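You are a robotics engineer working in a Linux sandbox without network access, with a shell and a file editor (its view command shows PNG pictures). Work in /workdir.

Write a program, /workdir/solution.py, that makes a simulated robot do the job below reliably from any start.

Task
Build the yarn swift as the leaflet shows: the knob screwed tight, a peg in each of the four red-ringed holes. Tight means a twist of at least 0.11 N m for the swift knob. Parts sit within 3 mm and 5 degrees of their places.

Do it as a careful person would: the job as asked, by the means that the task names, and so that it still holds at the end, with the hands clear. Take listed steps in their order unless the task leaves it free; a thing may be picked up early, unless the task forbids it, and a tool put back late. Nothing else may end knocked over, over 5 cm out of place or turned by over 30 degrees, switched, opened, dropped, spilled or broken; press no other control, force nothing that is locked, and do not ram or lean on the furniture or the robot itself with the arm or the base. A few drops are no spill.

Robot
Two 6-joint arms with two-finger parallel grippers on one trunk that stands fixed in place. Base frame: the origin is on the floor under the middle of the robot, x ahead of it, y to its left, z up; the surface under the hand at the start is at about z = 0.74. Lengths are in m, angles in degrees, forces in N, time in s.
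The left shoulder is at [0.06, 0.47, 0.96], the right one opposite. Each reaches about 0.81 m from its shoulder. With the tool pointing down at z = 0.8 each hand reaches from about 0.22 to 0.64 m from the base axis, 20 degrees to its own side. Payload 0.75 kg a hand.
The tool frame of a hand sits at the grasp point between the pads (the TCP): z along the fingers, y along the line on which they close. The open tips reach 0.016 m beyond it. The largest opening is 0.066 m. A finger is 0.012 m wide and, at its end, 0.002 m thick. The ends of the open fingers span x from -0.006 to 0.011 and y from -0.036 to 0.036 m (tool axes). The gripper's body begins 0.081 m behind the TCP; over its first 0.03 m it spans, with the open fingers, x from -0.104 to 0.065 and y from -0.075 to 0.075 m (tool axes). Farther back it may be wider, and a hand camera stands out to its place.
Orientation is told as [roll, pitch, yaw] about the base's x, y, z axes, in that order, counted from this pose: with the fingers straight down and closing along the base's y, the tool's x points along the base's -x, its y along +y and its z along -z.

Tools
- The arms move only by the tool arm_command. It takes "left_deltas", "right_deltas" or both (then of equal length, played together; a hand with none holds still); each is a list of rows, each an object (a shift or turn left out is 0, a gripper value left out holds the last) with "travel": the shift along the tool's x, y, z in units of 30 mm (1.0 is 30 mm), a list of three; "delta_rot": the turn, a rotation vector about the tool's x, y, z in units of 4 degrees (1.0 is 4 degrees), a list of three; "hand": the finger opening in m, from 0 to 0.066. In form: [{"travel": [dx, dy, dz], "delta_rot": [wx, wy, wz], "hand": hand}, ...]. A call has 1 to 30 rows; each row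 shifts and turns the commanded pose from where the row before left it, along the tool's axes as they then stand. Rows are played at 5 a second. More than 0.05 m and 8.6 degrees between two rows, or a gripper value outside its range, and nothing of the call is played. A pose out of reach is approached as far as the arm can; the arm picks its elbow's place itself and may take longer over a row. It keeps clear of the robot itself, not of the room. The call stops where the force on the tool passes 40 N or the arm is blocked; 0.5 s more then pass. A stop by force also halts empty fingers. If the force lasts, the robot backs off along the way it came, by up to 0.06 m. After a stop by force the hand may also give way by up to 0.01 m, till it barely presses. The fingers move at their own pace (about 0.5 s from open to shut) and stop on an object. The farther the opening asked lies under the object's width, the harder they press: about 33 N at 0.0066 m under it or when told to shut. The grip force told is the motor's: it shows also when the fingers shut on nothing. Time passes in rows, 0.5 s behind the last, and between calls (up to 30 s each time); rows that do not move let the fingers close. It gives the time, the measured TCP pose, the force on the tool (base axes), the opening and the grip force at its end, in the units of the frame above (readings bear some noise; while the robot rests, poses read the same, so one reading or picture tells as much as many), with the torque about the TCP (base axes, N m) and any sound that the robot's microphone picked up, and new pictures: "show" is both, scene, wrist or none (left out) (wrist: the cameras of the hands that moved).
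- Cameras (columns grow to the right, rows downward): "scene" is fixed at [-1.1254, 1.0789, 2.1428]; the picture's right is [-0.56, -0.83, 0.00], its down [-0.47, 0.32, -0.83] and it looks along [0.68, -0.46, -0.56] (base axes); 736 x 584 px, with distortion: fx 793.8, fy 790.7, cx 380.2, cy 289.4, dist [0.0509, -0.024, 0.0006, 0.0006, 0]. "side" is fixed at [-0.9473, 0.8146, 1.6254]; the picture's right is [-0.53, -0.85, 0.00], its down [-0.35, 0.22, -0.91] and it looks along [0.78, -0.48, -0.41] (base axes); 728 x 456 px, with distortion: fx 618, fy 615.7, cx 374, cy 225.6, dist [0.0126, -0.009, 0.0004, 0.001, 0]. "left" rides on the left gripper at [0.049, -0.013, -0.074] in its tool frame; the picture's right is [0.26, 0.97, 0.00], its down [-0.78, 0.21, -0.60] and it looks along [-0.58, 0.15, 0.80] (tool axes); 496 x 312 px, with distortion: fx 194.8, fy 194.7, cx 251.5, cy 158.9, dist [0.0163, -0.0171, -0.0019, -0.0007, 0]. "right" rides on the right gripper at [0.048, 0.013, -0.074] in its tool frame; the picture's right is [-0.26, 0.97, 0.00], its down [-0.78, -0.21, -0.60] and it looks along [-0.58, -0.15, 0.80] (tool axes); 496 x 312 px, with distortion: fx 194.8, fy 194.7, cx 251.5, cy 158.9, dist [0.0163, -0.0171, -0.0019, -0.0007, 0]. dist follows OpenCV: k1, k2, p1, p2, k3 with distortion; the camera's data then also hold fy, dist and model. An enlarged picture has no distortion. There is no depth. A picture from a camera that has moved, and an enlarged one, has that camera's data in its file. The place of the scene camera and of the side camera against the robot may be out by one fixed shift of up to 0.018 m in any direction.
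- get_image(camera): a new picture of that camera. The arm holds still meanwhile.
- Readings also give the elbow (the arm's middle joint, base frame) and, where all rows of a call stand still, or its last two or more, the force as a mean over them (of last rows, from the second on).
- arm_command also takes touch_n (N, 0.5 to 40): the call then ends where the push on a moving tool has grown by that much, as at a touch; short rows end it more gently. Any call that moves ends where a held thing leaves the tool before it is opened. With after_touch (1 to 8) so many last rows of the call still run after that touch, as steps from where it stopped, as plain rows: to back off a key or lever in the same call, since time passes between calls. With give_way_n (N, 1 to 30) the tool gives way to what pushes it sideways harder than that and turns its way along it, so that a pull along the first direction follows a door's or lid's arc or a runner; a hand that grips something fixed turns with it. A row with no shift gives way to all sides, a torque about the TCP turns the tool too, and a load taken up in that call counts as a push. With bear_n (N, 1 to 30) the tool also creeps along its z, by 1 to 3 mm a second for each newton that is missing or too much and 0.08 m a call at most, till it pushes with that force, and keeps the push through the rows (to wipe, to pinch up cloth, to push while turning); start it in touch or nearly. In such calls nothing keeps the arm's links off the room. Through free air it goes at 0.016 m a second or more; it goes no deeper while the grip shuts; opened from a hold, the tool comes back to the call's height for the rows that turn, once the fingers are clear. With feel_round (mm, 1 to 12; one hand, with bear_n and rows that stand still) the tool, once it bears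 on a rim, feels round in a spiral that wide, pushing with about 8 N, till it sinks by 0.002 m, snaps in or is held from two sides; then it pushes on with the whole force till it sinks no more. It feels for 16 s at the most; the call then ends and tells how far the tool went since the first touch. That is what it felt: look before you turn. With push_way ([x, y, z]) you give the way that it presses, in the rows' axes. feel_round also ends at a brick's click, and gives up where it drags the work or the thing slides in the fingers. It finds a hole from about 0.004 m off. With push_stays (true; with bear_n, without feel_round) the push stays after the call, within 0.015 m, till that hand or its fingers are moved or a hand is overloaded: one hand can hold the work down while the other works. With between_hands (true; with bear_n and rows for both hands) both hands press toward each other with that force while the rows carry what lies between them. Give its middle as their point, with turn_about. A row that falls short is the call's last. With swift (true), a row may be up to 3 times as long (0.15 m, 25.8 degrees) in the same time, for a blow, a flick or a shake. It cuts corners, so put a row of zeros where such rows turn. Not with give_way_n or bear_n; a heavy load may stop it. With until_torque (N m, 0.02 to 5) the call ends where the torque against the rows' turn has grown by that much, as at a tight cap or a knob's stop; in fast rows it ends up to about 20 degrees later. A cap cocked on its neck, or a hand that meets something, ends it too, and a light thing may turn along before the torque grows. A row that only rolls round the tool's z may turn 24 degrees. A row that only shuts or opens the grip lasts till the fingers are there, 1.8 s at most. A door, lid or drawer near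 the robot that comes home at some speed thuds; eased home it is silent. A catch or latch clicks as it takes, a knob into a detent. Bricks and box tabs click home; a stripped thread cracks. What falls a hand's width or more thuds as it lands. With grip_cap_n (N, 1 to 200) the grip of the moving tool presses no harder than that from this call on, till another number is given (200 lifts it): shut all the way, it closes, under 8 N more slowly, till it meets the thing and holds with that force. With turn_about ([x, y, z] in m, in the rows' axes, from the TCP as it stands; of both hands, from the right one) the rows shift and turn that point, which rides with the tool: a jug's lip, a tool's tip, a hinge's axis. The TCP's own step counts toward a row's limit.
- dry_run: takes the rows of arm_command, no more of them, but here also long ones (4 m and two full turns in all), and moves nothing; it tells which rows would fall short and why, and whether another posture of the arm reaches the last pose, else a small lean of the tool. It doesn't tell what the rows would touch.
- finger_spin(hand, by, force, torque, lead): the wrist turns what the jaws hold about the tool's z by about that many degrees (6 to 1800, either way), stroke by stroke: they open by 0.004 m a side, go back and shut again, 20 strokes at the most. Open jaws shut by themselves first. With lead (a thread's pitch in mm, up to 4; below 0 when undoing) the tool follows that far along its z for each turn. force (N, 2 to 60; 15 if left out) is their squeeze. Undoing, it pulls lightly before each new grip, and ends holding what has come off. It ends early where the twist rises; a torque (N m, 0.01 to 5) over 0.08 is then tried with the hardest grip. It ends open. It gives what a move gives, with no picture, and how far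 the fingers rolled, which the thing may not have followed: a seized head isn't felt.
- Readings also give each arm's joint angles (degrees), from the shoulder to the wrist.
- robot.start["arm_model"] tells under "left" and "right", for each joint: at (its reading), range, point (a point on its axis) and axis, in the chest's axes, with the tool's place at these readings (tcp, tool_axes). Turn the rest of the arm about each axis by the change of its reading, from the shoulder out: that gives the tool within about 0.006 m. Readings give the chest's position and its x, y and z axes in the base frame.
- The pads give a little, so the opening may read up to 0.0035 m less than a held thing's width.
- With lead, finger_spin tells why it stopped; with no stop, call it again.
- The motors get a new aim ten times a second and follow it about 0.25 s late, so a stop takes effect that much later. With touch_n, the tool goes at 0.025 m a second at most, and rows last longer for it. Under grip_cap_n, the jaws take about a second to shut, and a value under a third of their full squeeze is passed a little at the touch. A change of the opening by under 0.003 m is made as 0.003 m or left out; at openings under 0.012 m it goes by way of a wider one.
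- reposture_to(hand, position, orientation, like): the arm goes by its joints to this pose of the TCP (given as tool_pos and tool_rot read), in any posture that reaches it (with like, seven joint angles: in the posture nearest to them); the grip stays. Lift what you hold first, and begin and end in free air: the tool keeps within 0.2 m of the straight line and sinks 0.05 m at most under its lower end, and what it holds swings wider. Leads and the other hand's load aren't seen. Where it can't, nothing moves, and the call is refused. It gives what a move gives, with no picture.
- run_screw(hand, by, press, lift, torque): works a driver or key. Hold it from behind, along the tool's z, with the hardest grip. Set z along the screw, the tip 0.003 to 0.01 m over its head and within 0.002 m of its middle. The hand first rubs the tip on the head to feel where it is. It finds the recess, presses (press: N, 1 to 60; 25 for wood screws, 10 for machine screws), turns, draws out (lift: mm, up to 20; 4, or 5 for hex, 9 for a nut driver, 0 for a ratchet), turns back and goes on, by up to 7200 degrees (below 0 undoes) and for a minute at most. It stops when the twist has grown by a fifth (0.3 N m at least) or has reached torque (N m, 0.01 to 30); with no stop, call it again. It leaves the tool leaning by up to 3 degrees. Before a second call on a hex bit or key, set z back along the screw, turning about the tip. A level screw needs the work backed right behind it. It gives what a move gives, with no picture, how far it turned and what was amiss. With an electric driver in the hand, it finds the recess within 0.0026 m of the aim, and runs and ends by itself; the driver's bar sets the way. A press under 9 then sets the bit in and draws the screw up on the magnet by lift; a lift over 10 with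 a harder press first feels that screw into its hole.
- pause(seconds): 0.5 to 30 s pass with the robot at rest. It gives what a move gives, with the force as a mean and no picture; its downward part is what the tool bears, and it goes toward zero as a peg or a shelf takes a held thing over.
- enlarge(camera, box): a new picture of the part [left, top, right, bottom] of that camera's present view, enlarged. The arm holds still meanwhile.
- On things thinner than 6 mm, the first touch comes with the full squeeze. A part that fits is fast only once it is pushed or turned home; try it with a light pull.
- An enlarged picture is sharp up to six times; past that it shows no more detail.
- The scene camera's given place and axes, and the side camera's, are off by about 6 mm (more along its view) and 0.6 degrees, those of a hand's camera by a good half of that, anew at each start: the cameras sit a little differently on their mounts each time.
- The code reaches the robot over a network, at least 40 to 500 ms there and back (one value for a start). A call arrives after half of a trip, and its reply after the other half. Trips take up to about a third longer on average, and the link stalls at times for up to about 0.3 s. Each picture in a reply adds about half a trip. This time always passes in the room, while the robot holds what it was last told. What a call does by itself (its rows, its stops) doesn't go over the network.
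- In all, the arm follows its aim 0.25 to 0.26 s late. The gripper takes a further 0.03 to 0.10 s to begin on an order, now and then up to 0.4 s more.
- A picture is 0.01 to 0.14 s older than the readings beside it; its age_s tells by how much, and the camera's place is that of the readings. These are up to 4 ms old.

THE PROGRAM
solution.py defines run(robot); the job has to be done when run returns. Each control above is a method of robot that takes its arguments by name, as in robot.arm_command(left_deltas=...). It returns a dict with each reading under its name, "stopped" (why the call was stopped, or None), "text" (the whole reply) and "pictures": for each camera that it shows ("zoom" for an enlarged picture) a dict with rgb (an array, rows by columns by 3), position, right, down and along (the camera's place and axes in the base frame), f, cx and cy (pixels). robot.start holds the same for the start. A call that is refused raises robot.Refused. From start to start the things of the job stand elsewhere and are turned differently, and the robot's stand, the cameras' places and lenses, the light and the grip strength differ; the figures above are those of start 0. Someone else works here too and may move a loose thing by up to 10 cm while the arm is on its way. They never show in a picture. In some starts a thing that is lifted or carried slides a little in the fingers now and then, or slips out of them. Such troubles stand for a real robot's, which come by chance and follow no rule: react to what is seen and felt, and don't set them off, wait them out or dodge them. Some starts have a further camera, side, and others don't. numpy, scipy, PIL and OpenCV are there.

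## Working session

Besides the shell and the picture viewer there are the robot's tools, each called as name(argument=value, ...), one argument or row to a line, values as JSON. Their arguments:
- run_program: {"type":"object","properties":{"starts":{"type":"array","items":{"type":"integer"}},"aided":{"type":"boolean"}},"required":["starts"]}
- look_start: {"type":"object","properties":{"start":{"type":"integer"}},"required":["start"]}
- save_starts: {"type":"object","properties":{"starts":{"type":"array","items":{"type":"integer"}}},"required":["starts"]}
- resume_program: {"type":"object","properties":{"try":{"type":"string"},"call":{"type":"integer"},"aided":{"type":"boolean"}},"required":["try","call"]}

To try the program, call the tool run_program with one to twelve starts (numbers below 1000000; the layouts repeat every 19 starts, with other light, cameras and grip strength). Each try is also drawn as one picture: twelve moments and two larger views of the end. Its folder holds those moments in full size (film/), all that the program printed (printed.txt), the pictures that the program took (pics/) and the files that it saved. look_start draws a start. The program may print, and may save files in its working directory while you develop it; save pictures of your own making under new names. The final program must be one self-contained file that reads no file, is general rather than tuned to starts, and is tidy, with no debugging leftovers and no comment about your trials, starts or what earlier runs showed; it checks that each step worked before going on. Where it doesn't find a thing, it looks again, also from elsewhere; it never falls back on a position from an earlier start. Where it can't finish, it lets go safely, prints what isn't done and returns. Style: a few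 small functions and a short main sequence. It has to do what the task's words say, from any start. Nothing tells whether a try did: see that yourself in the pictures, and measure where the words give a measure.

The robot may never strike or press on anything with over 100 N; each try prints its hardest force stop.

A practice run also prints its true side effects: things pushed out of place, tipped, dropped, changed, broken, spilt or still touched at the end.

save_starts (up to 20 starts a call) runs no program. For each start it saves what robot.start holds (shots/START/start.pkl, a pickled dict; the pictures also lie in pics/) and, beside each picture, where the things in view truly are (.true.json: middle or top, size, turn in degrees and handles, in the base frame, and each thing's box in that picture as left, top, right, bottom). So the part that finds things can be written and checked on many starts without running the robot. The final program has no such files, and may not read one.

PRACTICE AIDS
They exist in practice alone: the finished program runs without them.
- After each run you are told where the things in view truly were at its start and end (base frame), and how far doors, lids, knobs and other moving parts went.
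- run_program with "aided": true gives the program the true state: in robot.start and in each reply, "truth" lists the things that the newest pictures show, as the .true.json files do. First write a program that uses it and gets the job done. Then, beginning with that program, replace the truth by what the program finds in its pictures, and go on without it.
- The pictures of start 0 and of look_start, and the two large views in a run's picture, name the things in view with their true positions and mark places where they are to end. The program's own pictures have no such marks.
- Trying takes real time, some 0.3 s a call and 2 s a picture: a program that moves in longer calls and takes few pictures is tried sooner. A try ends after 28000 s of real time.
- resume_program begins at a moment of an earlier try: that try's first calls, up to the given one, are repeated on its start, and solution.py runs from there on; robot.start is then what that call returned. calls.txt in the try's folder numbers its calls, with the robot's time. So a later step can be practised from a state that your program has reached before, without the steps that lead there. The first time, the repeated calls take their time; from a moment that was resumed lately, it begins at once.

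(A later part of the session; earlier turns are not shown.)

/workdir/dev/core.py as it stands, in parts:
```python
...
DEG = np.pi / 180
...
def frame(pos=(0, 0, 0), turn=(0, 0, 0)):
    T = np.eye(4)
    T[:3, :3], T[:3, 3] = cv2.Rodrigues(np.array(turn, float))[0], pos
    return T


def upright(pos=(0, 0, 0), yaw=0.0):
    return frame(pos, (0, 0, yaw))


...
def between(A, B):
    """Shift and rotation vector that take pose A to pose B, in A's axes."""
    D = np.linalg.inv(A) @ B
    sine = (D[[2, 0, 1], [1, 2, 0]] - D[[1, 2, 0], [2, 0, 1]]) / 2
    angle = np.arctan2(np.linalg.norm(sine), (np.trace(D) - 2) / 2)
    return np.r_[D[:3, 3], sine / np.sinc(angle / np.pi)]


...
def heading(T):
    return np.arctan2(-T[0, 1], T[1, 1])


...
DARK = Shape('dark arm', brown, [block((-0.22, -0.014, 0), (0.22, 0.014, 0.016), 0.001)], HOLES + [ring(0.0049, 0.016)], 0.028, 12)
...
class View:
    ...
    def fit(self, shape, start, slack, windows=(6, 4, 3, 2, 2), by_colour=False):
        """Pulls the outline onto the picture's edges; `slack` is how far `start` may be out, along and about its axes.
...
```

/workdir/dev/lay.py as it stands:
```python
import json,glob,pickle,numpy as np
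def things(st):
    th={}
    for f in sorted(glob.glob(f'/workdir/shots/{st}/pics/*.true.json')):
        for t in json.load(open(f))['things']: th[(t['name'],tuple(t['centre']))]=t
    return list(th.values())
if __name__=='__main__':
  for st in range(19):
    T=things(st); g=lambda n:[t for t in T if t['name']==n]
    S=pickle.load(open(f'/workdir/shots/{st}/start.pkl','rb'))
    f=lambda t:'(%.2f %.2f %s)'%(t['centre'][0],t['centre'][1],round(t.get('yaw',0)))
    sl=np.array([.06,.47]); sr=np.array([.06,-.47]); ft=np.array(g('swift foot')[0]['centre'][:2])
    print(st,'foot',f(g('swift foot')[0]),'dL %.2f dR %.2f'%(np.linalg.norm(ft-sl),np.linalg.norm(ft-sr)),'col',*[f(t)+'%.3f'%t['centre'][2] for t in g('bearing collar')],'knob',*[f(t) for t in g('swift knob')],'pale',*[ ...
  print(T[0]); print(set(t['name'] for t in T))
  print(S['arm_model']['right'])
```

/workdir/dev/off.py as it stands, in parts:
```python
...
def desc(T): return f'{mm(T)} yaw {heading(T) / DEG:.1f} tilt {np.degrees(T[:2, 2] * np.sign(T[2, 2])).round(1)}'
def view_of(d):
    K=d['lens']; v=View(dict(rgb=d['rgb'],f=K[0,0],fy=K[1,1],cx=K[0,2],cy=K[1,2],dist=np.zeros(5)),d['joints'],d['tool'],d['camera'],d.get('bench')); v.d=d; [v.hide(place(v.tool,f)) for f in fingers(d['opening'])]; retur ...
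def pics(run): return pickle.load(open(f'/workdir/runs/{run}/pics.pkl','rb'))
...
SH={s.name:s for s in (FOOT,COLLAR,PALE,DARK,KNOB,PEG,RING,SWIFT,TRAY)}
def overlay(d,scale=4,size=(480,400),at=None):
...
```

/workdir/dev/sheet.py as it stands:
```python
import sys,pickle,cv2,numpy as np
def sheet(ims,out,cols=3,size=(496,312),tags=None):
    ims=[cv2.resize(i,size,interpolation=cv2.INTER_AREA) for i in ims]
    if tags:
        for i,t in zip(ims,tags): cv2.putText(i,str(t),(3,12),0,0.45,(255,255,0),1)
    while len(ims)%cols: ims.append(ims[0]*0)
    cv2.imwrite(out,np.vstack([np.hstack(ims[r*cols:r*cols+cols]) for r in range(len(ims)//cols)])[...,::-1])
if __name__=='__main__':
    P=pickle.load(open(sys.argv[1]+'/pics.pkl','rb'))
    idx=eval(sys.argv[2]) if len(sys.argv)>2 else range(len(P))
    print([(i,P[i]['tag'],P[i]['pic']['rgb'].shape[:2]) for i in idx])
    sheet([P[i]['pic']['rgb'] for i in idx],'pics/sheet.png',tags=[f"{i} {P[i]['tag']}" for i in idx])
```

```bash
cd /workdir && cat > dev/t12.py <<'EOF'
exec(open('/workdir/dev/off.py').read())
for r in ['022_start50','022_start53','022_start43','016_start0','017_start3','017_start18','017_start9','022_start40','021_start30']:
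    P=pics(r); out=[]
    for i,p in enumerate(P):
        if 'held' not in p: continue
        n,T,before=p['held']; sh=SH[n]; v=view_of(p)
        d=between(before,T)
        if np.abs(d[:3]).max()<0.0022: continue
        slack=np.array((0.004,0.002,0.003,0.005,0.0005+0.002*sh.sway,0.005))
        A,a=v.fit(sh,before,slack/8,(5,3,2,2)); B,b=v.fit(sh,T,slack,(2,2))
        out.append(f"{i} {n[:4]} loose {b:.2f}{(d[:3]*1000).round().astype(int)}{d[4]/DEG:+.0f} tight {a:.2f}{(between(before,A)[:3]*1000).round().astype(int)}{between(before,A)[4]/DEG:+.0f}")
    print(r,*out,sep='\n   ')
P=pics('022_start40')
for i,p in enumerate(P):
    if p['tag']=='dark arm' and 'lying' in p and p['lying'][0]=='dark arm':
        v=view_of(p); T=p['lying'][1]; T=upright(T[:3,3],heading(T))
        res=[v.fit(DARK,T@frame((x,0,0)),(0.01,0.01,0.02,0.01,0.05,0.02),(8,6,4,3,2,2)) for x in (0,0.008,-0.008,0.016,-0.016,0.03,-0.03)]
        S,s=max(res,key=lambda f:f[1]); print(i,desc(T),'->',round(s,2),desc(S))
EOF
python3 dev/t12.py | sed 's/  */ /g'
```

```text
022_start50
 40 coll loose 0.76[ 1 0 -2]-0 tight 0.73[ 0 0 -2]+0
 54 dark loose 0.73[-3 1 2]+0 tight 0.72[-1 1 1]+0
 55 dark loose 0.83[ 4 0 -2]-1 tight 0.80[ 1 0 -2]-0
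 56 dark loose 0.79[2 0 3]-7 tight 0.37[1 0 2]-0
 66 knob loose 0.71[-1 0 3]+0 tight 0.47[0 0 1]+0
 78 peg loose 0.49[ 3 0 -4]+0 tight 0.42[1 0 0]+0
 79 peg loose 0.47[ 7 0 -1]-0 tight 0.34[0 0 0]+0
 80 peg loose 0.40[-5 0 1]+0 tight 0.33[1 0 0]-0
022_start53
 40 dark loose 0.76[-5 -1 2]+1 tight 0.70[-1 -1 2]+1
 41 dark loose 0.89[ 4 0 -2]-1 tight 0.78[ 1 0 -1]-0
 42 dark loose 0.91[1 0 7]-12 tight 0.32[-1 0 0]-0
022_start43
 32 pale loose 0.89[ 0 0 -7]+4 tight 0.34[ 1 0 -1]+0
 40 dark loose 0.92[1 0 2]-4 tight 0.22[0 0 1]-1
016_start0
 31 pale loose 0.89[-1 0 -3]+2 tight 0.49[-1 0 -1]+0
 39 dark loose 0.85[-2 0 -4]+4 tight 0.41[0 0 0]+0
 56 knob loose 0.48[ 6 -1 -6]-0 tight 0.65[0 0 0]+0
 57 knob loose 0.66[-6 1 6]+0 tight 0.49[0 0 0]+0
 74 peg loose 0.45[-3 0 1]+3 tight 0.53[0 0 0]-0
 82 peg loose 0.49[-1 0 -3]+3 tight 0.39[0 0 0]+0
 83 peg loose 0.50[ 3 -1 0]-2 tight 0.49[0 0 0]+0
 84 peg loose 0.59[-8 1 1]+3 tight 0.37[0 0 0]+0
 85 peg loose 0.46[2 0 0]-0 tight 0.48[0 0 0]+0
 95 peg loose 0.73[-6 0 1]+3 tight 0.43[0 0 1]-0
017_start3
 32 pale loose 0.79[1 0 5]-9 tight 0.41[-1 0 0]-0
 39 dark loose 0.66[7 1 4]+1 tight 0.63[0 2 0]-0
 40 dark loose 0.75[-2 1 -3]-1 tight 0.63[ 0 0 -1]+0
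 41 dark loose 0.84[3 1 7]-14 tight 0.27[0 0 0]+0
 42 dark loose 0.88[-6 0 0]-1 tight 0.77[-1 0 0]-0
017_start18
 36 coll loose 0.68[ 0 1 -14]+0 tight 0.04[0 0 0]+0
 45 pale loose 0.63[10 0 10]-13 tight 0.38[0 0 0]-0
 46 pale loose 0.75[-9 0 0]-1 tight 0.58[0 0 0]-0
017_start9
 26 coll loose 0.27[ 3 1 -5]-0 tight 0.19[0 0 0]+0
 42 coll loose 0.76[ 1 -3 -2]+0 tight 0.23[0 0 0]+0
022_start40
 38 pale loose 0.63[ 1 0 -2]+1 tight 0.59[ 0 0 -2]+1
 44 dark loose 0.88[ 0 0 -14]-0 tight 0.41[0 0 1]+0
021_start30
 40 dark loose 0.87[ 2 0 -6]+4 tight 0.45[ 0 0 -1]-0
41 [590. 337.8 744. ] yaw -5.5 tilt [0. 0.] -> 0.61 [590.8 335.7 742.2] yaw -5.3 tilt [-0.8 -0.2]
42 [592.6 336.9 744.9] yaw -5.8 tilt [0. 0.] -> 0.83 [592.4 336.9 745.7] yaw -5.8 tilt [ 0.4 -0.1]
43 [591.8 336.8 744.8] yaw -5.8 tilt [0. 0.] -> 0.87 [591.7 336.7 745. ] yaw -5.8 tilt [0.2 0. ]
46 [406.6 327.8 744. ] yaw -4.5 tilt [0. 0.] -> 0.38 [393.1 311.4 707.3] yaw -6.7 tilt [ 5.1 -0.3]
47 [421.5 323.3 743.5] yaw -5.9 tilt [0. 0.] -> 0.53 [420.8 323.3 745. ] yaw -5.9 tilt [0.4 0. ]
48 [425. 325.7 743.4] yaw -6.1 tilt [0. 0.] -> 0.53 [418.2 326.4 743.6] yaw -6.4 tilt [-1.3 -0.1]
50 [398.4 315.5 744. ] yaw -14.0 tilt [0. 0.] -> 0.45 [414.3 291.8 706.1] yaw -14.4 tilt [-0.2 0.1]
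51 [419. 310.3 742.6] yaw -15.1 tilt [0. 0.] -> 0.53 [419.5 310.3 741.8] yaw -15.1 tilt [-0.1 0.1]
52 [438. 307.2 740.6] yaw -15.2 tilt [0. 0.] -> 0.5 [440.9 309.1 729. ] yaw -15.9 tilt [-3. 0.8]
54 [398.5 307.4 744. ] yaw -15.5 tilt [0. 0.] -> 0.46 [402.8 293.3 720. ] yaw -14.9 tilt [-1.6 0.6]
55 [417.9 303.8 742.6] yaw -16.0 tilt [0. 0.] -> 0.55 [418.6 303.8 741.4] yaw -16.0 tilt [-0.2 0.1]
56 [436.2 300.3 741.1] yaw -16.1 tilt [0. 0.] -> 0.54 [439. 303.1 725.6] yaw -17.0 tilt [-3.9 1.2]
```

```bash
cd /workdir && python3 - <<'EOF'
exec(open('/workdir/dev/off.py').read())
P=pics('022_start40'); Q=pics('022_start50')
ims=[overlay(P[i],1.3,(640,400),at=(248,156)) for i in (46,47,55)]+[np.hstack([overlay(Q[i],2.2,(320,400),at=(250,100)) for i in (78,79)])]
cv2.imwrite('pics/sheet.png',np.vstack([np.hstack(ims[:2]),np.hstack(ims[2:])])[...,::-1])
EOF
```

```text
(no output)
```

View /workdir/pics/sheet.png

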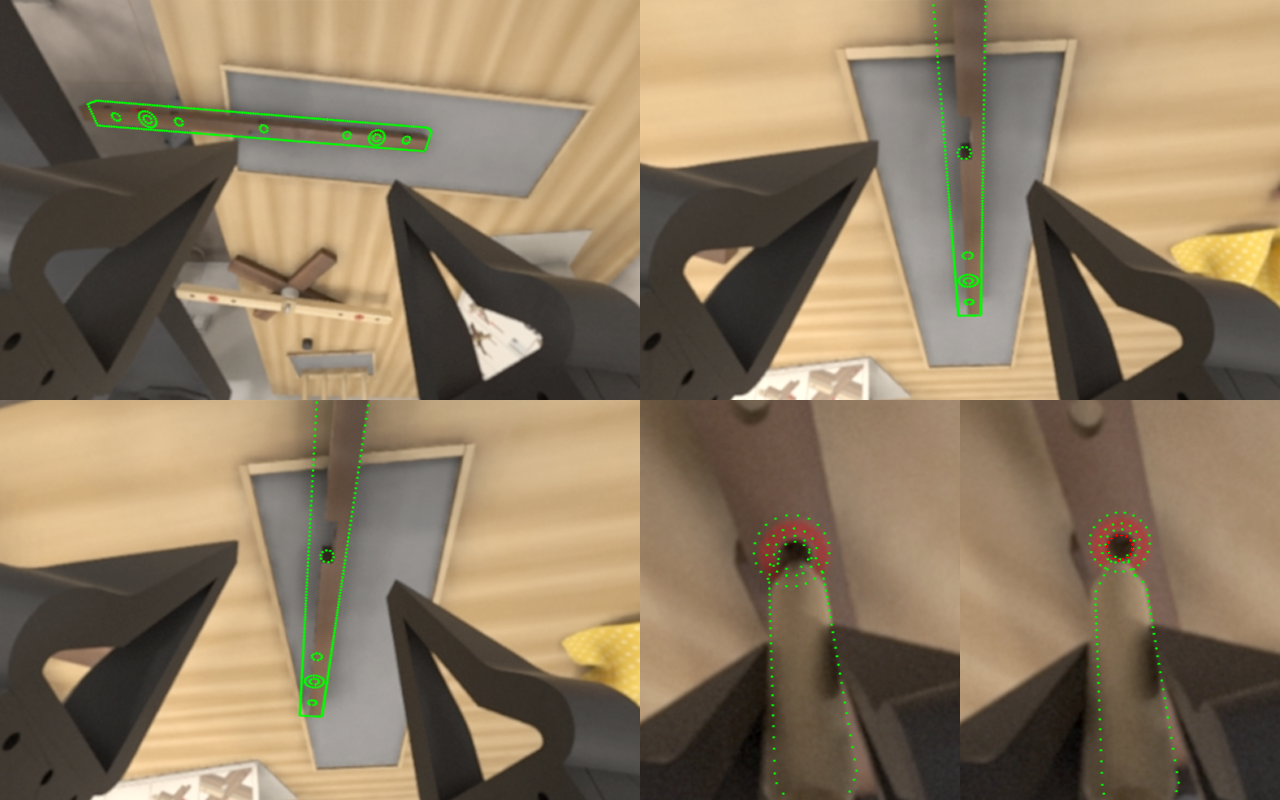

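```bash
cd /workdir && for f in runs/02[12]_start*/log.txt runs/017_start*/log.txt; do awk -v n=${f:5:11} '/^== /{t=$2} /^grip/{if($NF<5) printf "%s %s %s %s; ", n, t, $NF, $(NF-1)}' $f; done; echo; grep -c . runs/022_start41/log.txt; grep -E "^stroke.*stopped" runs/022_start4[159]/log.txt | cut -c1-130
```

```text
021_start25 knob 0.4 -0.]; 021_start26 collar 3.9 -0.]; 021_start29 collar 4.0 -0.]; 021_start30 collar 4.0 -0.]; 021_start35 collar 4.4 -0.]; 022_start42 collar -993.2 -0.]; 022_start42 collar -993.2 -0.]; 022_start42 collar -993.2 -0.]; 022_start45 collar 4.0 -0.]; 022_start45 knob 1.5 -0.]; 022_start49 collar 3.7 -0.]; 022_start50 knob 1.2 -0.]; 022_start55 knob 0.0 -0.]; 022_start55 knob 0.0 -0.]; 022_start55 knob 0.0 -0.]; 022_start55 knob -0.0 -0.]; 017_start16 collar 3.2 -0.]; 
823
runs/022_start41/log.txt:stroke [422.8 -33.  820. ] yaw 6.3 tilt [ 0.6 -0.2] -0.19 0.0304 45 stopped in row 9 (right hand): the to
runs/022_start45/log.txt:stroke [418.7 -25.8 819.3] yaw 177.6 tilt [0.2 0.6] -0.13 0.0301 -126 stopped in row 3 (right hand): the 
runs/022_start49/log.txt:stroke [408.8 -25.  822.4] yaw 178.8 tilt [0.8 0.4] -0.1 0.0303 -127 stopped in row 2 (right hand): the t
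```

```bash
cd /workdir && cat dev/core.py
```

```text
"""Builds the yarn swift: collar, pale arm, dark arm, knob, four pegs."""
from contextlib import suppress
from itertools import product

import cv2
import numpy as np
from scipy.optimize import least_squares
from scipy.spatial.transform import Rotation

BENCH = 0.74
DEG = np.pi / 180
OPEN = 0.066
REACH = 0.578           # shoulder to wrist, a little short of a straight arm
HAND = 0.2              # wrist to grasp point
JOINTS = [0, 1, 3, 4, 5, 6]
WIGGLE = np.sin(np.outer(np.arange(1, 25) * np.pi / 12, (2, 3, 0)))
LIFT = np.radians([0, -1.9, -0.85, 0, 0.25, 0])     # how far the command leads the joints on the way up


class Trouble(Exception):
    """A step could not be done."""


# ---------------------------------------------------------------- geometry

def frame(pos=(0, 0, 0), turn=(0, 0, 0)):
    T = np.eye(4)
    T[:3, :3], T[:3, 3] = cv2.Rodrigues(np.array(turn, float))[0], pos
    return T


def upright(pos=(0, 0, 0), yaw=0.0):
    return frame(pos, (0, 0, yaw))


def pointing(pos, yaw, lean=0.0):
    """Tool pose with the fingers down, leaning towards the direction `yaw`."""
    return upright(pos, yaw) @ frame(turn=(0, -lean, 0)) @ np.diag([-1., 1, -1, 1])


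def between(A, B):
    """Shift and rotation vector that take pose A to pose B, in A's axes."""
    D = np.linalg.inv(A) @ B
    sine = (D[[2, 0, 1], [1, 2, 0]] - D[[1, 2, 0], [2, 0, 1]]) / 2
    angle = np.arctan2(np.linalg.norm(sine), (np.trace(D) - 2) / 2)
    return np.r_[D[:3, 3], sine / np.sinc(angle / np.pi)]


def place(T, points):
    return np.asarray(points) @ T[..., :3, :3].swapaxes(-1, -2) + T[..., None, :3, 3]


def unit(v):
    return v / (np.linalg.norm(v, axis=-1, keepdims=True) + 1e-12)


def heading(T):
    return np.arctan2(-T[0, 1], T[1, 1])


def wrap(angle, period=2 * np.pi):
    return (angle + period / 2) % period - period / 2


def grid(span, step, length=0.0):
    """Level shifts that cover a square of half-width `span`, drawn out along x by `length`."""
    xs, ys = (np.arange(-round(half / step), round(half / step) + 1) * step for half in (span + length, span))
    return np.array([(x, y, 0) for x in xs for y in ys])


def raised(T, height):
    return frame((0, 0, height)) @ T


def turns(T, degrees):
    return [T @ upright(yaw=angle * DEG) for angle in degrees]


def facing(T, yaw, period):
    """T turned by a whole number of periods so that it heads nearest to `yaw`."""
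    return upright(T[:3, 3], yaw + wrap(heading(T) - yaw, period))


# ------------------------------------------------------------------ vision

def ring(radius, z, x=0.0, count=48):
    a = np.arange(count) * 2 * np.pi / count
    return np.c_[x + radius * np.cos(a), radius * np.sin(a), np.full(count, z)]


def block(low, high, radius=0.0):
    """Corner points of a box with rounded edges."""
    low, high = np.array(low), np.array(high)
    signs, ball = np.array(list(product((-1, 1), repeat=3))), unit(np.array(list(product(range(3), repeat=3))[1:]))
    return np.unique((signs[:, None] * ((high - low) / 2 + radius * (ball - 1))).reshape(-1, 3), axis=0) + (low + high) / 2


def ramp(value, zero, one):
    return np.clip((value - zero) / (one - zero), 0, 1)


class Shape:
    """A part as the camera sees it: its colour, convex solids, and the rims of holes and such."""

    def __init__(self, name, tint, solids, marks=(), width=0.0, sway=0):
        self.name, self.tint, self.solids, self.marks = name, tint, solids, list(marks)
        self.width, self.sway = width, sway     # between the fingers; degrees that it may tip there

    def outline(self, eye, step, marks=True):
        """Points on the edges seen from `eye`, and the way into the material at each."""
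        loops = []
        for solid in self.solids:
            ahead = unit(np.clip(eye, solid.min(axis=0), solid.max(axis=0)) - eye)
            right = unit(np.cross(ahead, (0.3, 0.9, 0.01)))
            seen = (solid - eye) @ np.array([right, np.cross(right, ahead), ahead]).T
            loops.append(solid[cv2.convexHull(np.float32(seen[:, :2] / seen[:, 2:]), returnPoints=False)[:, 0]])
        cones = [unit(np.cross(eye - loop, np.roll(loop, -1, 0) - loop)) for loop in loops]
        points, ways = [], []
        for k, loop in enumerate(loops + marks * self.marks):
            sides = np.roll(loop, -1, 0) - loop
            ends = np.r_[0, np.cumsum(np.linalg.norm(sides, axis=1))]
            at = np.arange(step / 2, ends[-1], step)
            i = np.searchsorted(ends, at) - 1
            on = loop[i] + unit(sides[i]) * (at - ends[i])[:, None]
            bare = np.ones(len(on), bool)
            for cone in cones[:k] + cones[k + 1:] if k < len(cones) else []:
                bare &= ((on - eye) @ cone.T).min(axis=1) < 0
            points.append(on[bare])
            ways.append(unit(np.cross(eye - on, sides[i]))[bare])
        return np.vstack(points), np.vstack(ways)


def brown(light, red, blue):
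    return ramp(red, 0.0, 0.08) * ramp(light, -0.1, -0.35) * ramp(light, -1.9, -1.5)


def blond(light, red, blue):
    return ramp(blue, 0.27, 0.19) * ramp(red, 0.02, -0.04) * ramp(light, -0.15, 0.1)


def grey(light, red, blue):
    return ramp(blue, 0.14, 0.26) * ramp(red, 0.0, -0.1)


def white(light, red, blue):
    return grey(light, red, blue) * ramp(light, -0.2, 0.05)


def wood(light, red, blue):
    return 1 - grey(light, red, blue)


def black(light, red, blue):
    return -2 * light


def coal(light, red, blue):
    return ramp(red, 0.05, -0.05) * ramp(light, -0.1, -0.4)


def scarlet(light, red, blue):
    return ramp(red, 0.15, 0.45)


def turned(*profile):
    return np.vstack([ring(radius, z) for radius, z in profile])


def crossed(parts):
    return parts + [place(upright(yaw=90 * DEG), part) for part in parts]


HOLES = [ring(radius, 0.016, side * x) for side in (-1, 1)
         for radius, x in ((0.005, 0.11), (0.005, 0.15), (0.0105, 0.15), (0.005, 0.19))]
NOTCH = np.array([(0.0144, -0.014, 0.008), (0.0144, 0.014, 0.008), (0.0144, 0.014, 0.016), (0.0144, -0.014, 0.016)])
FOOT = Shape('foot', brown, crossed([block((-0.14, -0.02, 0), (0.14, 0.02, 0.022), 0.0045)]))
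COLLAR = Shape('collar', white, [turned((0.018, 0), (0.018, 0.02))], [ring(0.018, 0.02), ring(0.0049, 0.02)], 0.036)
PALE = Shape('pale arm', blond, [block((x0, -0.014, 0), (x1, 0.014, z), 0.001) for x0, x1, z in (
    (-0.22, -0.0144, 0.016), (-0.02, 0.02, 0.008), (0.0144, 0.22, 0.016))], HOLES + [ring(0.0049, 0.008), NOTCH], 0.028, 12)
DARK = Shape('dark arm', brown, [block((-0.22, -0.014, 0), (0.22, 0.014, 0.016), 0.001)], HOLES + [ring(0.0049, 0.016)], 0.028, 12)
SWIFT = Shape('swift', None, crossed(DARK.solids), crossed(HOLES))
KNOB = Shape('knob', black, [turned((0.0154, 0), (0.0154, 0.02), (0.0137, 0.022))], [], 0.032)
SEATED_PEG = Shape('peg', wood, [turned((0.008, 0.014), (0.008, 0.082), (0.0056, 0.087)),
                                 turned((0.0056, 0.087), (0.0086, 0.095), (0.0086, 0.101), (0.0036, 0.106))])
PEG = Shape('peg', None, SEATED_PEG.solids + [turned((0.0038, 0), (0.0049, 0.0012), (0.0049, 0.014))], [], 0.016)
RING = Shape('red ring', scarlet, [ring(0.0105, 0)], [ring(0.007, 0), ring(0.005, 0)])
TRAY = Shape('peg tray', grey, [block((-0.124, -0.079, 0.006), (0.124, 0.079, 0.009))])


def fingers(opening):
    """Two convex solids that enclose the fingers, in the tool's frame."""
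    finger = np.array([(-0.003, 0, 0.018), (0.008, 0, 0.018), (0.008, 0.002, 0.018), (0.016, 0.05, -0.042),
                       (0.021, 0.008, -0.06), (-0.03, 0.008, -0.06), (-0.03, 0.09, -0.06)])
    return [(finger + (0, opening / 2, 0)) * (1, side, 1) for side in (-1, 1)]


def camera_pose(picture):
    T = frame(picture['position'])
    T[:3, :3] = np.array([picture['right'], picture['down'], picture['along']]).T
    return T


class View:
    """An undistorted hand-camera picture, with the camera's and the tool's pose."""

    def __init__(self, picture, joints, tool, camera, bench=None):
        self.joints, self.tool, self.camera = joints, tool, camera
        self.lens = np.array([[picture['f'], 0, picture['cx']],
                              [0, picture.get('fy', picture['f']), picture['cy']], [0, 0, 1]])
        self.rgb = cv2.undistort(picture['rgb'], self.lens, np.array(picture.get('dist', np.zeros(5))))
        self.free = np.ones(self.rgb.shape[:2], np.uint8)
        hsv = cv2.cvtColor(self.rgb, cv2.COLOR_RGB2HSV)
        self.bench = np.median(self.rgb[(hsv[..., 1] > 50) & (hsv[..., 2] > 70)], axis=0) if bench is None else bench

    def tinted(self, tint):
        """How far each pixel has a certain colour, judged against the bench."""
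        r, g, b = np.moveaxis(np.log((cv2.GaussianBlur(self.rgb, (0, 0), 0.8) + 2.0) / self.bench), 2, 0)
        return tint(g, r - g, b - g)

    def colour(self, tint, points):
        """How far the points in view have that colour, on average."""
        values = self.sample(self.tinted(tint), self.pixels(points))
        return np.nansum(values) / max(np.isfinite(values).sum(), 1)

    def pixels(self, points):
        seen = place(np.linalg.inv(self.camera), points) @ self.lens.T
        return seen[..., :2] / np.maximum(seen[..., 2:], 1e-3)

    def hide(self, points):
        """Leaves out the part of the picture that a convex solid covers."""
        ahead = place(np.linalg.inv(self.camera), points)[:, 2] > 0.005
        if ahead.any():
            hull = cv2.convexHull(self.pixels(points[ahead]).astype(np.int32))
            cv2.fillConvexPoly(self.free, hull, 0)

    def hide_part(self, shape, T, margin):
        for solid in shape.solids:
            self.hide(place(T, solid + margin * np.sign(solid - solid.mean(axis=0))))

    def sample(self, image, pixels):
        """The image at these pixels; nan where it is hidden or outside."""
        image = np.where(self.free[..., None], np.atleast_3d(image), np.nan).astype(np.float32)
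        u = pixels.reshape(len(pixels), -1, 2).astype(np.float32)
        return cv2.remap(image, u, None, cv2.INTER_LINEAR, borderValue=[np.nan] * 4).reshape(*pixels.shape[:-1], -1)

    def eye(self, T):
        return (np.linalg.inv(T) @ self.camera)[:3, 3]

    def search(self, shape, poses, shifts, step, by_colour=True):
        """Of all `poses` moved by all `shifts`, the one whose outline stands out best, and its score (0 to 1)."""
        image, best = self.tinted(shape.tint) if by_colour else np.log(self.rgb + 10.0), (-1.0, None)
        for T in poses:
            points, ways = shape.outline(self.eye(T), 2 * step, not by_colour)
            inner, outer = (self.sample(image, self.pixels(place(T, points + side * step * ways) + shifts[:, None]))
                            for side in (1, -1))
            contrast = 2 * (inner - outer)[..., 0] if by_colour else 4 * np.linalg.norm(inner - outer, axis=2)
            scores = np.nan_to_num(np.tanh(contrast)).mean(axis=1)
            if scores.max() > best[0]:
                best = (scores.max(), frame(shifts[scores.argmax()]) @ T)
        return best

    def edges(self, shape, T, window, tint=None):
        """Outline points that have an edge within `window` pixels: point, edge pixel, edge normal."""
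        eye = self.eye(T)
        points, ways = shape.outline(eye, 1.5 * np.linalg.norm(eye) / self.lens[0, 0], tint is None)
        at = self.pixels(place(T, points))
        along = unit(self.pixels(place(T, points + 1e-4 * np.cross(ways, eye - points))) - at)
        normal = along[:, ::-1] * (1, -1)
        normal *= np.sign(((self.pixels(place(T, points + 1e-4 * ways)) - at) * normal).sum(1))[:, None]
        steps = np.arange(-window - 3, window + 3.1, 0.5)
        grid = at[:, None, None] + steps[:, None, None] * normal[:, None, None] + [[-1], [0], [1]] * along[:, None, None]
        colour = np.log(self.sample(self.rgb, grid).mean(axis=2) + 10)
        slope = np.nan_to_num(np.linalg.norm(colour[:, 4:-8] - colour[:, 8:-4], axis=2))
        before, here, after = slope[:, :-2], slope[:, 1:-1], slope[:, 2:]
        strength = here * (here >= before) * (here > after) * (before * after > 0)
        if tint is not None:
            inside = self.sample(tint, grid).mean(axis=(2, 3))
            strength *= (inside[:, 13:-1] * (1 - inside[:, 1:-13]) > 0.3)
        found = (strength.max(axis=1) > 0.06) & np.isfinite(colour[:, len(steps) // 2, 0])
        pick = np.arange(len(at)), (strength * np.exp(-(steps[7:-7] / window) ** 2)).argmax(axis=1)
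        offset = steps[7:][pick[1]] + 0.25 * (before - after)[pick] / np.minimum((before - 2 * here + after)[pick], -1e-6)
        return points[found], (at + offset[:, None] * normal)[found], normal[found]

    def fit(self, shape, start, slack, windows=(6, 4, 3, 2, 2), by_colour=False):
        """Pulls the outline onto the picture's edges; `slack` is how far `start` may be out, along and about its axes.

        Returns the pose and the share of the outline in view that lies on an edge."""
        x, slack, tint = np.zeros(6), np.array(slack, float), self.tinted(shape.tint) if by_colour else None

        def misses(x):
            return ((self.pixels(place(start @ frame(x[:3], x[3:]), points)) - pixels) * normal).sum(axis=1)

        for window in windows:
            points, pixels, normal = self.edges(shape, start @ frame(x[:3], x[3:]), window, tint)
            for _ in range(4):
                miss = misses(x)
                slopes = np.array([misses(x + 1e-6 * e) - miss for e in np.eye(6)]) / 1e-6
                weighted = slopes / (1 + (4 * miss / window) ** 2)
                x -= np.linalg.solve(weighted @ slopes.T + np.diag(slack ** -2), weighted @ miss + x / slack ** 2)
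        T = start @ frame(x[:3], x[3:])
        outline = shape.outline(self.eye(T), 1.5 * np.linalg.norm(self.eye(T)) / self.lens[0, 0], not by_colour)[0]
        in_view = np.isfinite(self.sample(self.free, self.pixels(place(T, outline)))).sum()
        return T, (np.abs(misses(x)) < 0.6).sum() / max(in_view, len(outline) / 8)


# -------------------------------------------------------------------- arms

class Arm:
    """One arm. Poses are true ones: the readings corrected by the calibrated joint offsets."""

    def __init__(self, robot, side):
        self.robot, self.side, self.sign = robot, side, 1 if side == 'right' else -1
        model, chest = robot.start['arm_model'][side], np.array(robot.start['chest position'])
        self.zero = np.radians(model['at'])[JOINTS]
        self.points, self.axes = np.array(model['point'])[JOINTS] + chest, unit(np.array(model['axis'])[JOINTS])
        self.home = frame(model['tcp'] + chest, cv2.Rodrigues(np.array(model['tool_axes']).T)[0][:, 0])
        self.shoulder = self.points[1]
        self.offsets, self.sightings = np.zeros(6), []
        self.reply, self.aim, self.bench, self.parked = robot.start, None, None, False
        self.foot = None                                # where this arm last saw the foot
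        self.load = self.held = self.origin = None      # the part in the hand, its pose there, where it came from
        self.told_mount = np.linalg.inv(self.reading()) @ camera_pose(robot.start['pictures'][side])
        self.mount = self.told_mount

    def forward(self, q):
        """Tool pose at the joint angles q, and its derivative in the tool's axes."""
        T, axes, points = np.eye(4), [], []
        for axis, point, angle in zip(self.axes, self.points, q - self.zero):
            axes.append(T[:3, :3] @ axis)
            points.append(T[:3, :3] @ point + T[:3, 3])
            T = T @ frame(point, axis * angle) @ frame(-point)
        T = T @ self.home
        return T, np.c_[np.cross(axes, T[:3, 3] - points) @ T[:3, :3], axes @ T[:3, :3]].T

    def inverse(self, T):
        bearing = self.bearing(T[:3, 3] - HAND * T[:3, 2])
        q = np.array([self.sign * bearing, 0.5, 1.3, 0, 1.3, wrap(self.sign * (bearing - heading(T)))])
        for _ in range(30):
            here, slopes = self.forward(q)
            miss = between(here, T)
            if np.abs(miss).max() < 1e-7:
                return q
            q = q + np.clip(np.linalg.solve(slopes, miss), -0.4, 0.4)
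        raise Trouble(f'the {self.side} arm cannot reach {np.round(T[:3, 3], 2)}')

    def bearing(self, point):
        return np.arctan2(point[1] - self.shoulder[1], point[0] - self.shoulder[0])

    def reaches(self, T):
        return np.linalg.norm(T[:3, 3] - HAND * T[:3, 2] - self.shoulder) < REACH

    def reading(self):
        roll, pitch, yaw = np.radians(self.reply[self.side + '_tool_rot'])
        return (upright(self.reply[self.side + '_tool_pos'], yaw) @ frame(turn=(0, pitch, 0))
                @ frame(turn=(roll, 0, 0)) @ pointing((0, 0, 0), 0))

    def pose(self):
        return self.forward(self.inverse(self.reading()) + self.offsets)[0]

    def commanded(self):
        return self.forward(self.aim + self.offsets)[0]

    def push(self):
        return self.reply[self.side + '_force'][2]

    def twist(self):
        return self.reply[self.side + '_wrist_torque'][2]

    def opening(self):
        return self.reply[self.side + '_opening']

    def call(self, control, **arguments):
        """Uses one of the robot's controls and tells why it stopped, if it did."""
        try:
            self.reply, self.parked = getattr(self.robot, control)(**arguments), False
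        except self.robot.Refused as refusal:
            raise Trouble(f'the {self.side} arm refused: {refusal}')
        if self.reply['stopped']:
            self.aim = self.inverse(self.reading())
        return self.reply['stopped']

    def reposture(self, q):
        """Goes to the joint angles q, which also sets the commanded pose anew."""
        T, like = self.forward(q)[0], np.zeros(7)
        like[JOINTS] = np.degrees(q)
        angles = Rotation.from_matrix((T @ pointing((0, 0, 0), 0))[:3, :3]).as_euler('xyz', degrees=True)
        if self.call('reposture_to', hand=self.side, position=T[:3, 3].tolist(),
                     orientation=angles.tolist(), like=like.tolist()):
            raise Trouble(f'the {self.side} arm {self.reply["stopped"]}')
        self.aim = q

    def park(self):
        if not self.parked:
            if self.aim is not None:
                self.go(self.within_reach(raised(self.commanded(), max(0.99 - self.commanded()[2, 3], 0))), hand=OPEN)
            self.reposture(self.inverse(pointing((0.3, -0.55 * self.sign, 1.02), 0)))
            self.parked = True

    def play(self, path, hand=None):
        """Commands the joint angles in `path`, one row each, and lets the arm come to rest."""
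        poses = [self.forward(q)[0] for q in [self.aim, *path]]
        steps = [between(a, b) for a, b in zip(poses, poses[1:])] + [np.zeros(6)] * 2
        rows = [{'travel': (s[:3] / 0.03).tolist(), 'delta_rot': (s[3:] / (4 * DEG)).tolist()} for s in steps]
        if hand is not None:
            rows[0]['hand'] = hand
        for i in range(0, len(rows), 30):
            if self.call('arm_command', **{self.side + '_deltas': rows[i:i + 30]}):
                raise Trouble(f'the {self.side} arm {self.reply["stopped"]}')
        self.aim = [self.aim, *path][-1]

    def roll(self, angle, **limits):
        """Turns the last joint to `angle`, and tells whether something stopped it."""
        by = (angle - self.aim[5]) / DEG
        count = int(abs(by) / 23) + 1
        self.aim = np.r_[self.aim[:5], angle]
        rows = [{'delta_rot': [0, 0, by / count / 4]}] * count + [{}]
        return self.call('arm_command', **{self.side + '_deltas': rows}, **limits)

    def go(self, *goals, step=0.025, hand=None):
        """Moves through the goals on straight lines, `step` metres a row."""
        path = [self.aim]
        for goal in goals:
            q0, q1 = path[-1], self.inverse(goal) - self.offsets
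            p0, p1 = self.forward(q0)[0][:3, 3], self.forward(q1)[0][:3, 3]
            turn = np.abs(q1 - q0)[[0, 3, 4, 5]].sum()
            count = int(max(np.linalg.norm(p1 - p0), 0.2 * turn) / step) + 1
            for share in np.arange(1, count + 1) / count:
                T = self.forward(q0 + share * (q1 - q0))[0]
                T[:3, 3] = p0 + share * (p1 - p0)
                path.append(self.inverse(T))
        self.play(path[1:], hand)

    def within_reach(self, T):
        """T, drawn level towards the shoulder as far as need be."""
        wrist = T[:3, 3] - HAND * T[:3, 2] - self.shoulder
        excess = np.linalg.norm(wrist[:2]) - np.sqrt(REACH ** 2 - wrist[2] ** 2)
        return frame(-max(excess, 0) * unit(wrist * (1, 1, 0))) @ T

    def travel(self, *goals, height=0.94, hand=None):
        """Goes to the last goal by way of the others, crossing at `height` or above."""
        high = [raised(T, max(height - T[2, 3], 0)) for T in (self.commanded(), *goals)]
        self.go(*map(self.within_reach, high), goals[-1], hand=hand)

    def rise(self, height):
        """Lifts straight up, having first taken up the joints' friction."""
        self.play([self.inverse(self.reading()) + LIFT])
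        self.go(self.within_reach(raised(self.commanded(), height)), step=0.006)

    def lower(self, goal, held=np.eye(4), mouth=0.0, care=0.0005, wiggles=0, push=3.0, home=0.003):
        """Sinks the hand's load onto `goal`, steering by the readings, and returns the height that is left.

        It is lined up to within `care` before it passes the height `mouth`. Where it bears
        `push` newtons while still more than `home` too high, it is wiggled, ever wider."""
        aim, free, patience = between(goal, self.commanded() @ held), [2.0], 14
        widths = [0.003 + 0.0006 * k for k in range(wiggles)]
        for _ in range(80):
            off, figure = between(goal, self.pose() @ held), np.zeros((1, 3))
            gap, miss = off[2] - mouth, np.linalg.norm(off[:2])
            blocked = gap < 0.016 and self.push() > max(np.median(free), 2) + push
            if off[2] < 0.0005 or self.push() > 16 or blocked and (off[2] < home or not widths):
                break
            if blocked:
                aim[:2] -= 0.7 * off[:2]
                figure = widths.pop(0) * WIGGLE
            elif gap > 0 and len(widths) == wiggles:
                free.append(self.push())
                aim -= off * (0.7, 0.7, 0, 0.4, 0.4, 0.5)
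                if miss > care + 0.1 * max(gap - 0.003, 0) and patience:
                    patience -= 1
                    aim[:2] -= 0.0003 * unit(off[:2])
                else:
                    aim[2] -= np.clip(gap / 4, 0.002, 0.012)
            else:
                aim[2] -= 0.002
            self.play([self.inverse(goal @ frame(aim[:3] + shift, aim[3:]) @ np.linalg.inv(held)) - self.offsets
                       for shift in figure])
        return off[2]

    def look(self):
        picture = self.robot.get_image(camera=self.side)['pictures'][self.side]
        q = self.inverse(camera_pose(picture) @ np.linalg.inv(self.told_mount))
        tool = self.forward(q + self.offsets)[0]
        view = View(picture, q, tool, tool @ self.mount, self.bench)
        self.bench = view.bench
        for finger in fingers(self.opening()):
            view.hide(place(tool, finger))
        return view

    def look_at(self, point, distance, swing=0.0, lean=0.0):
        """Brings `point` into the free upper part of the picture, leaning further where it must, and looks."""
        sight = distance * unit(np.array([-0.3, -0.1 * self.sign, 0.95])) + self.mount[:3, 3]
        for extra in np.arange(0, 50, 3) * DEG:
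            T = pointing(point, self.bearing(point), lean + extra) @ upright(yaw=swing) @ frame(-sight)
            if self.reaches(T):
                break
        self.travel(T, height=T[2, 3], hand=OPEN)
        return self.look()

    def calibrate(self):
        """Finds the joint offsets and the camera's mount that explain all sightings of the foot."""
        def unpack(x):
            return x[:6], self.told_mount @ frame(x[6:9], x[9:12]), upright((x[12], x[13], BENCH), x[14])

        def misses(x):
            offsets, mount, foot = unpack(x)
            each = [between(foot, self.forward(q + offsets)[0] @ mount @ seen) for q, seen in self.sightings]
            return np.r_[(np.array(each) / [5e-4, 5e-4, 1e-3, 0.008, 0.008, 0.004]).ravel(),
                         x[:12] / ([0.04] * 3 + [0.07] * 3 + [0.005] * 3 + [0.008] * 3),
                         between(told, self.forward(first + offsets)[0])[:3] / 0.005]

        first, seen = self.sightings[0]
        told = self.forward(first)[0]
        foot = told @ self.told_mount @ seen
        solved = least_squares(misses, np.r_[np.zeros(12), foot[:2, 3], heading(foot)], loss='soft_l1', x_scale=0.01)
        if solved.cost > 50:
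            raise Trouble('the sightings of the foot do not agree')
        self.offsets, self.mount, self.foot = unpack(solved.x); self.cost = solved.cost
```

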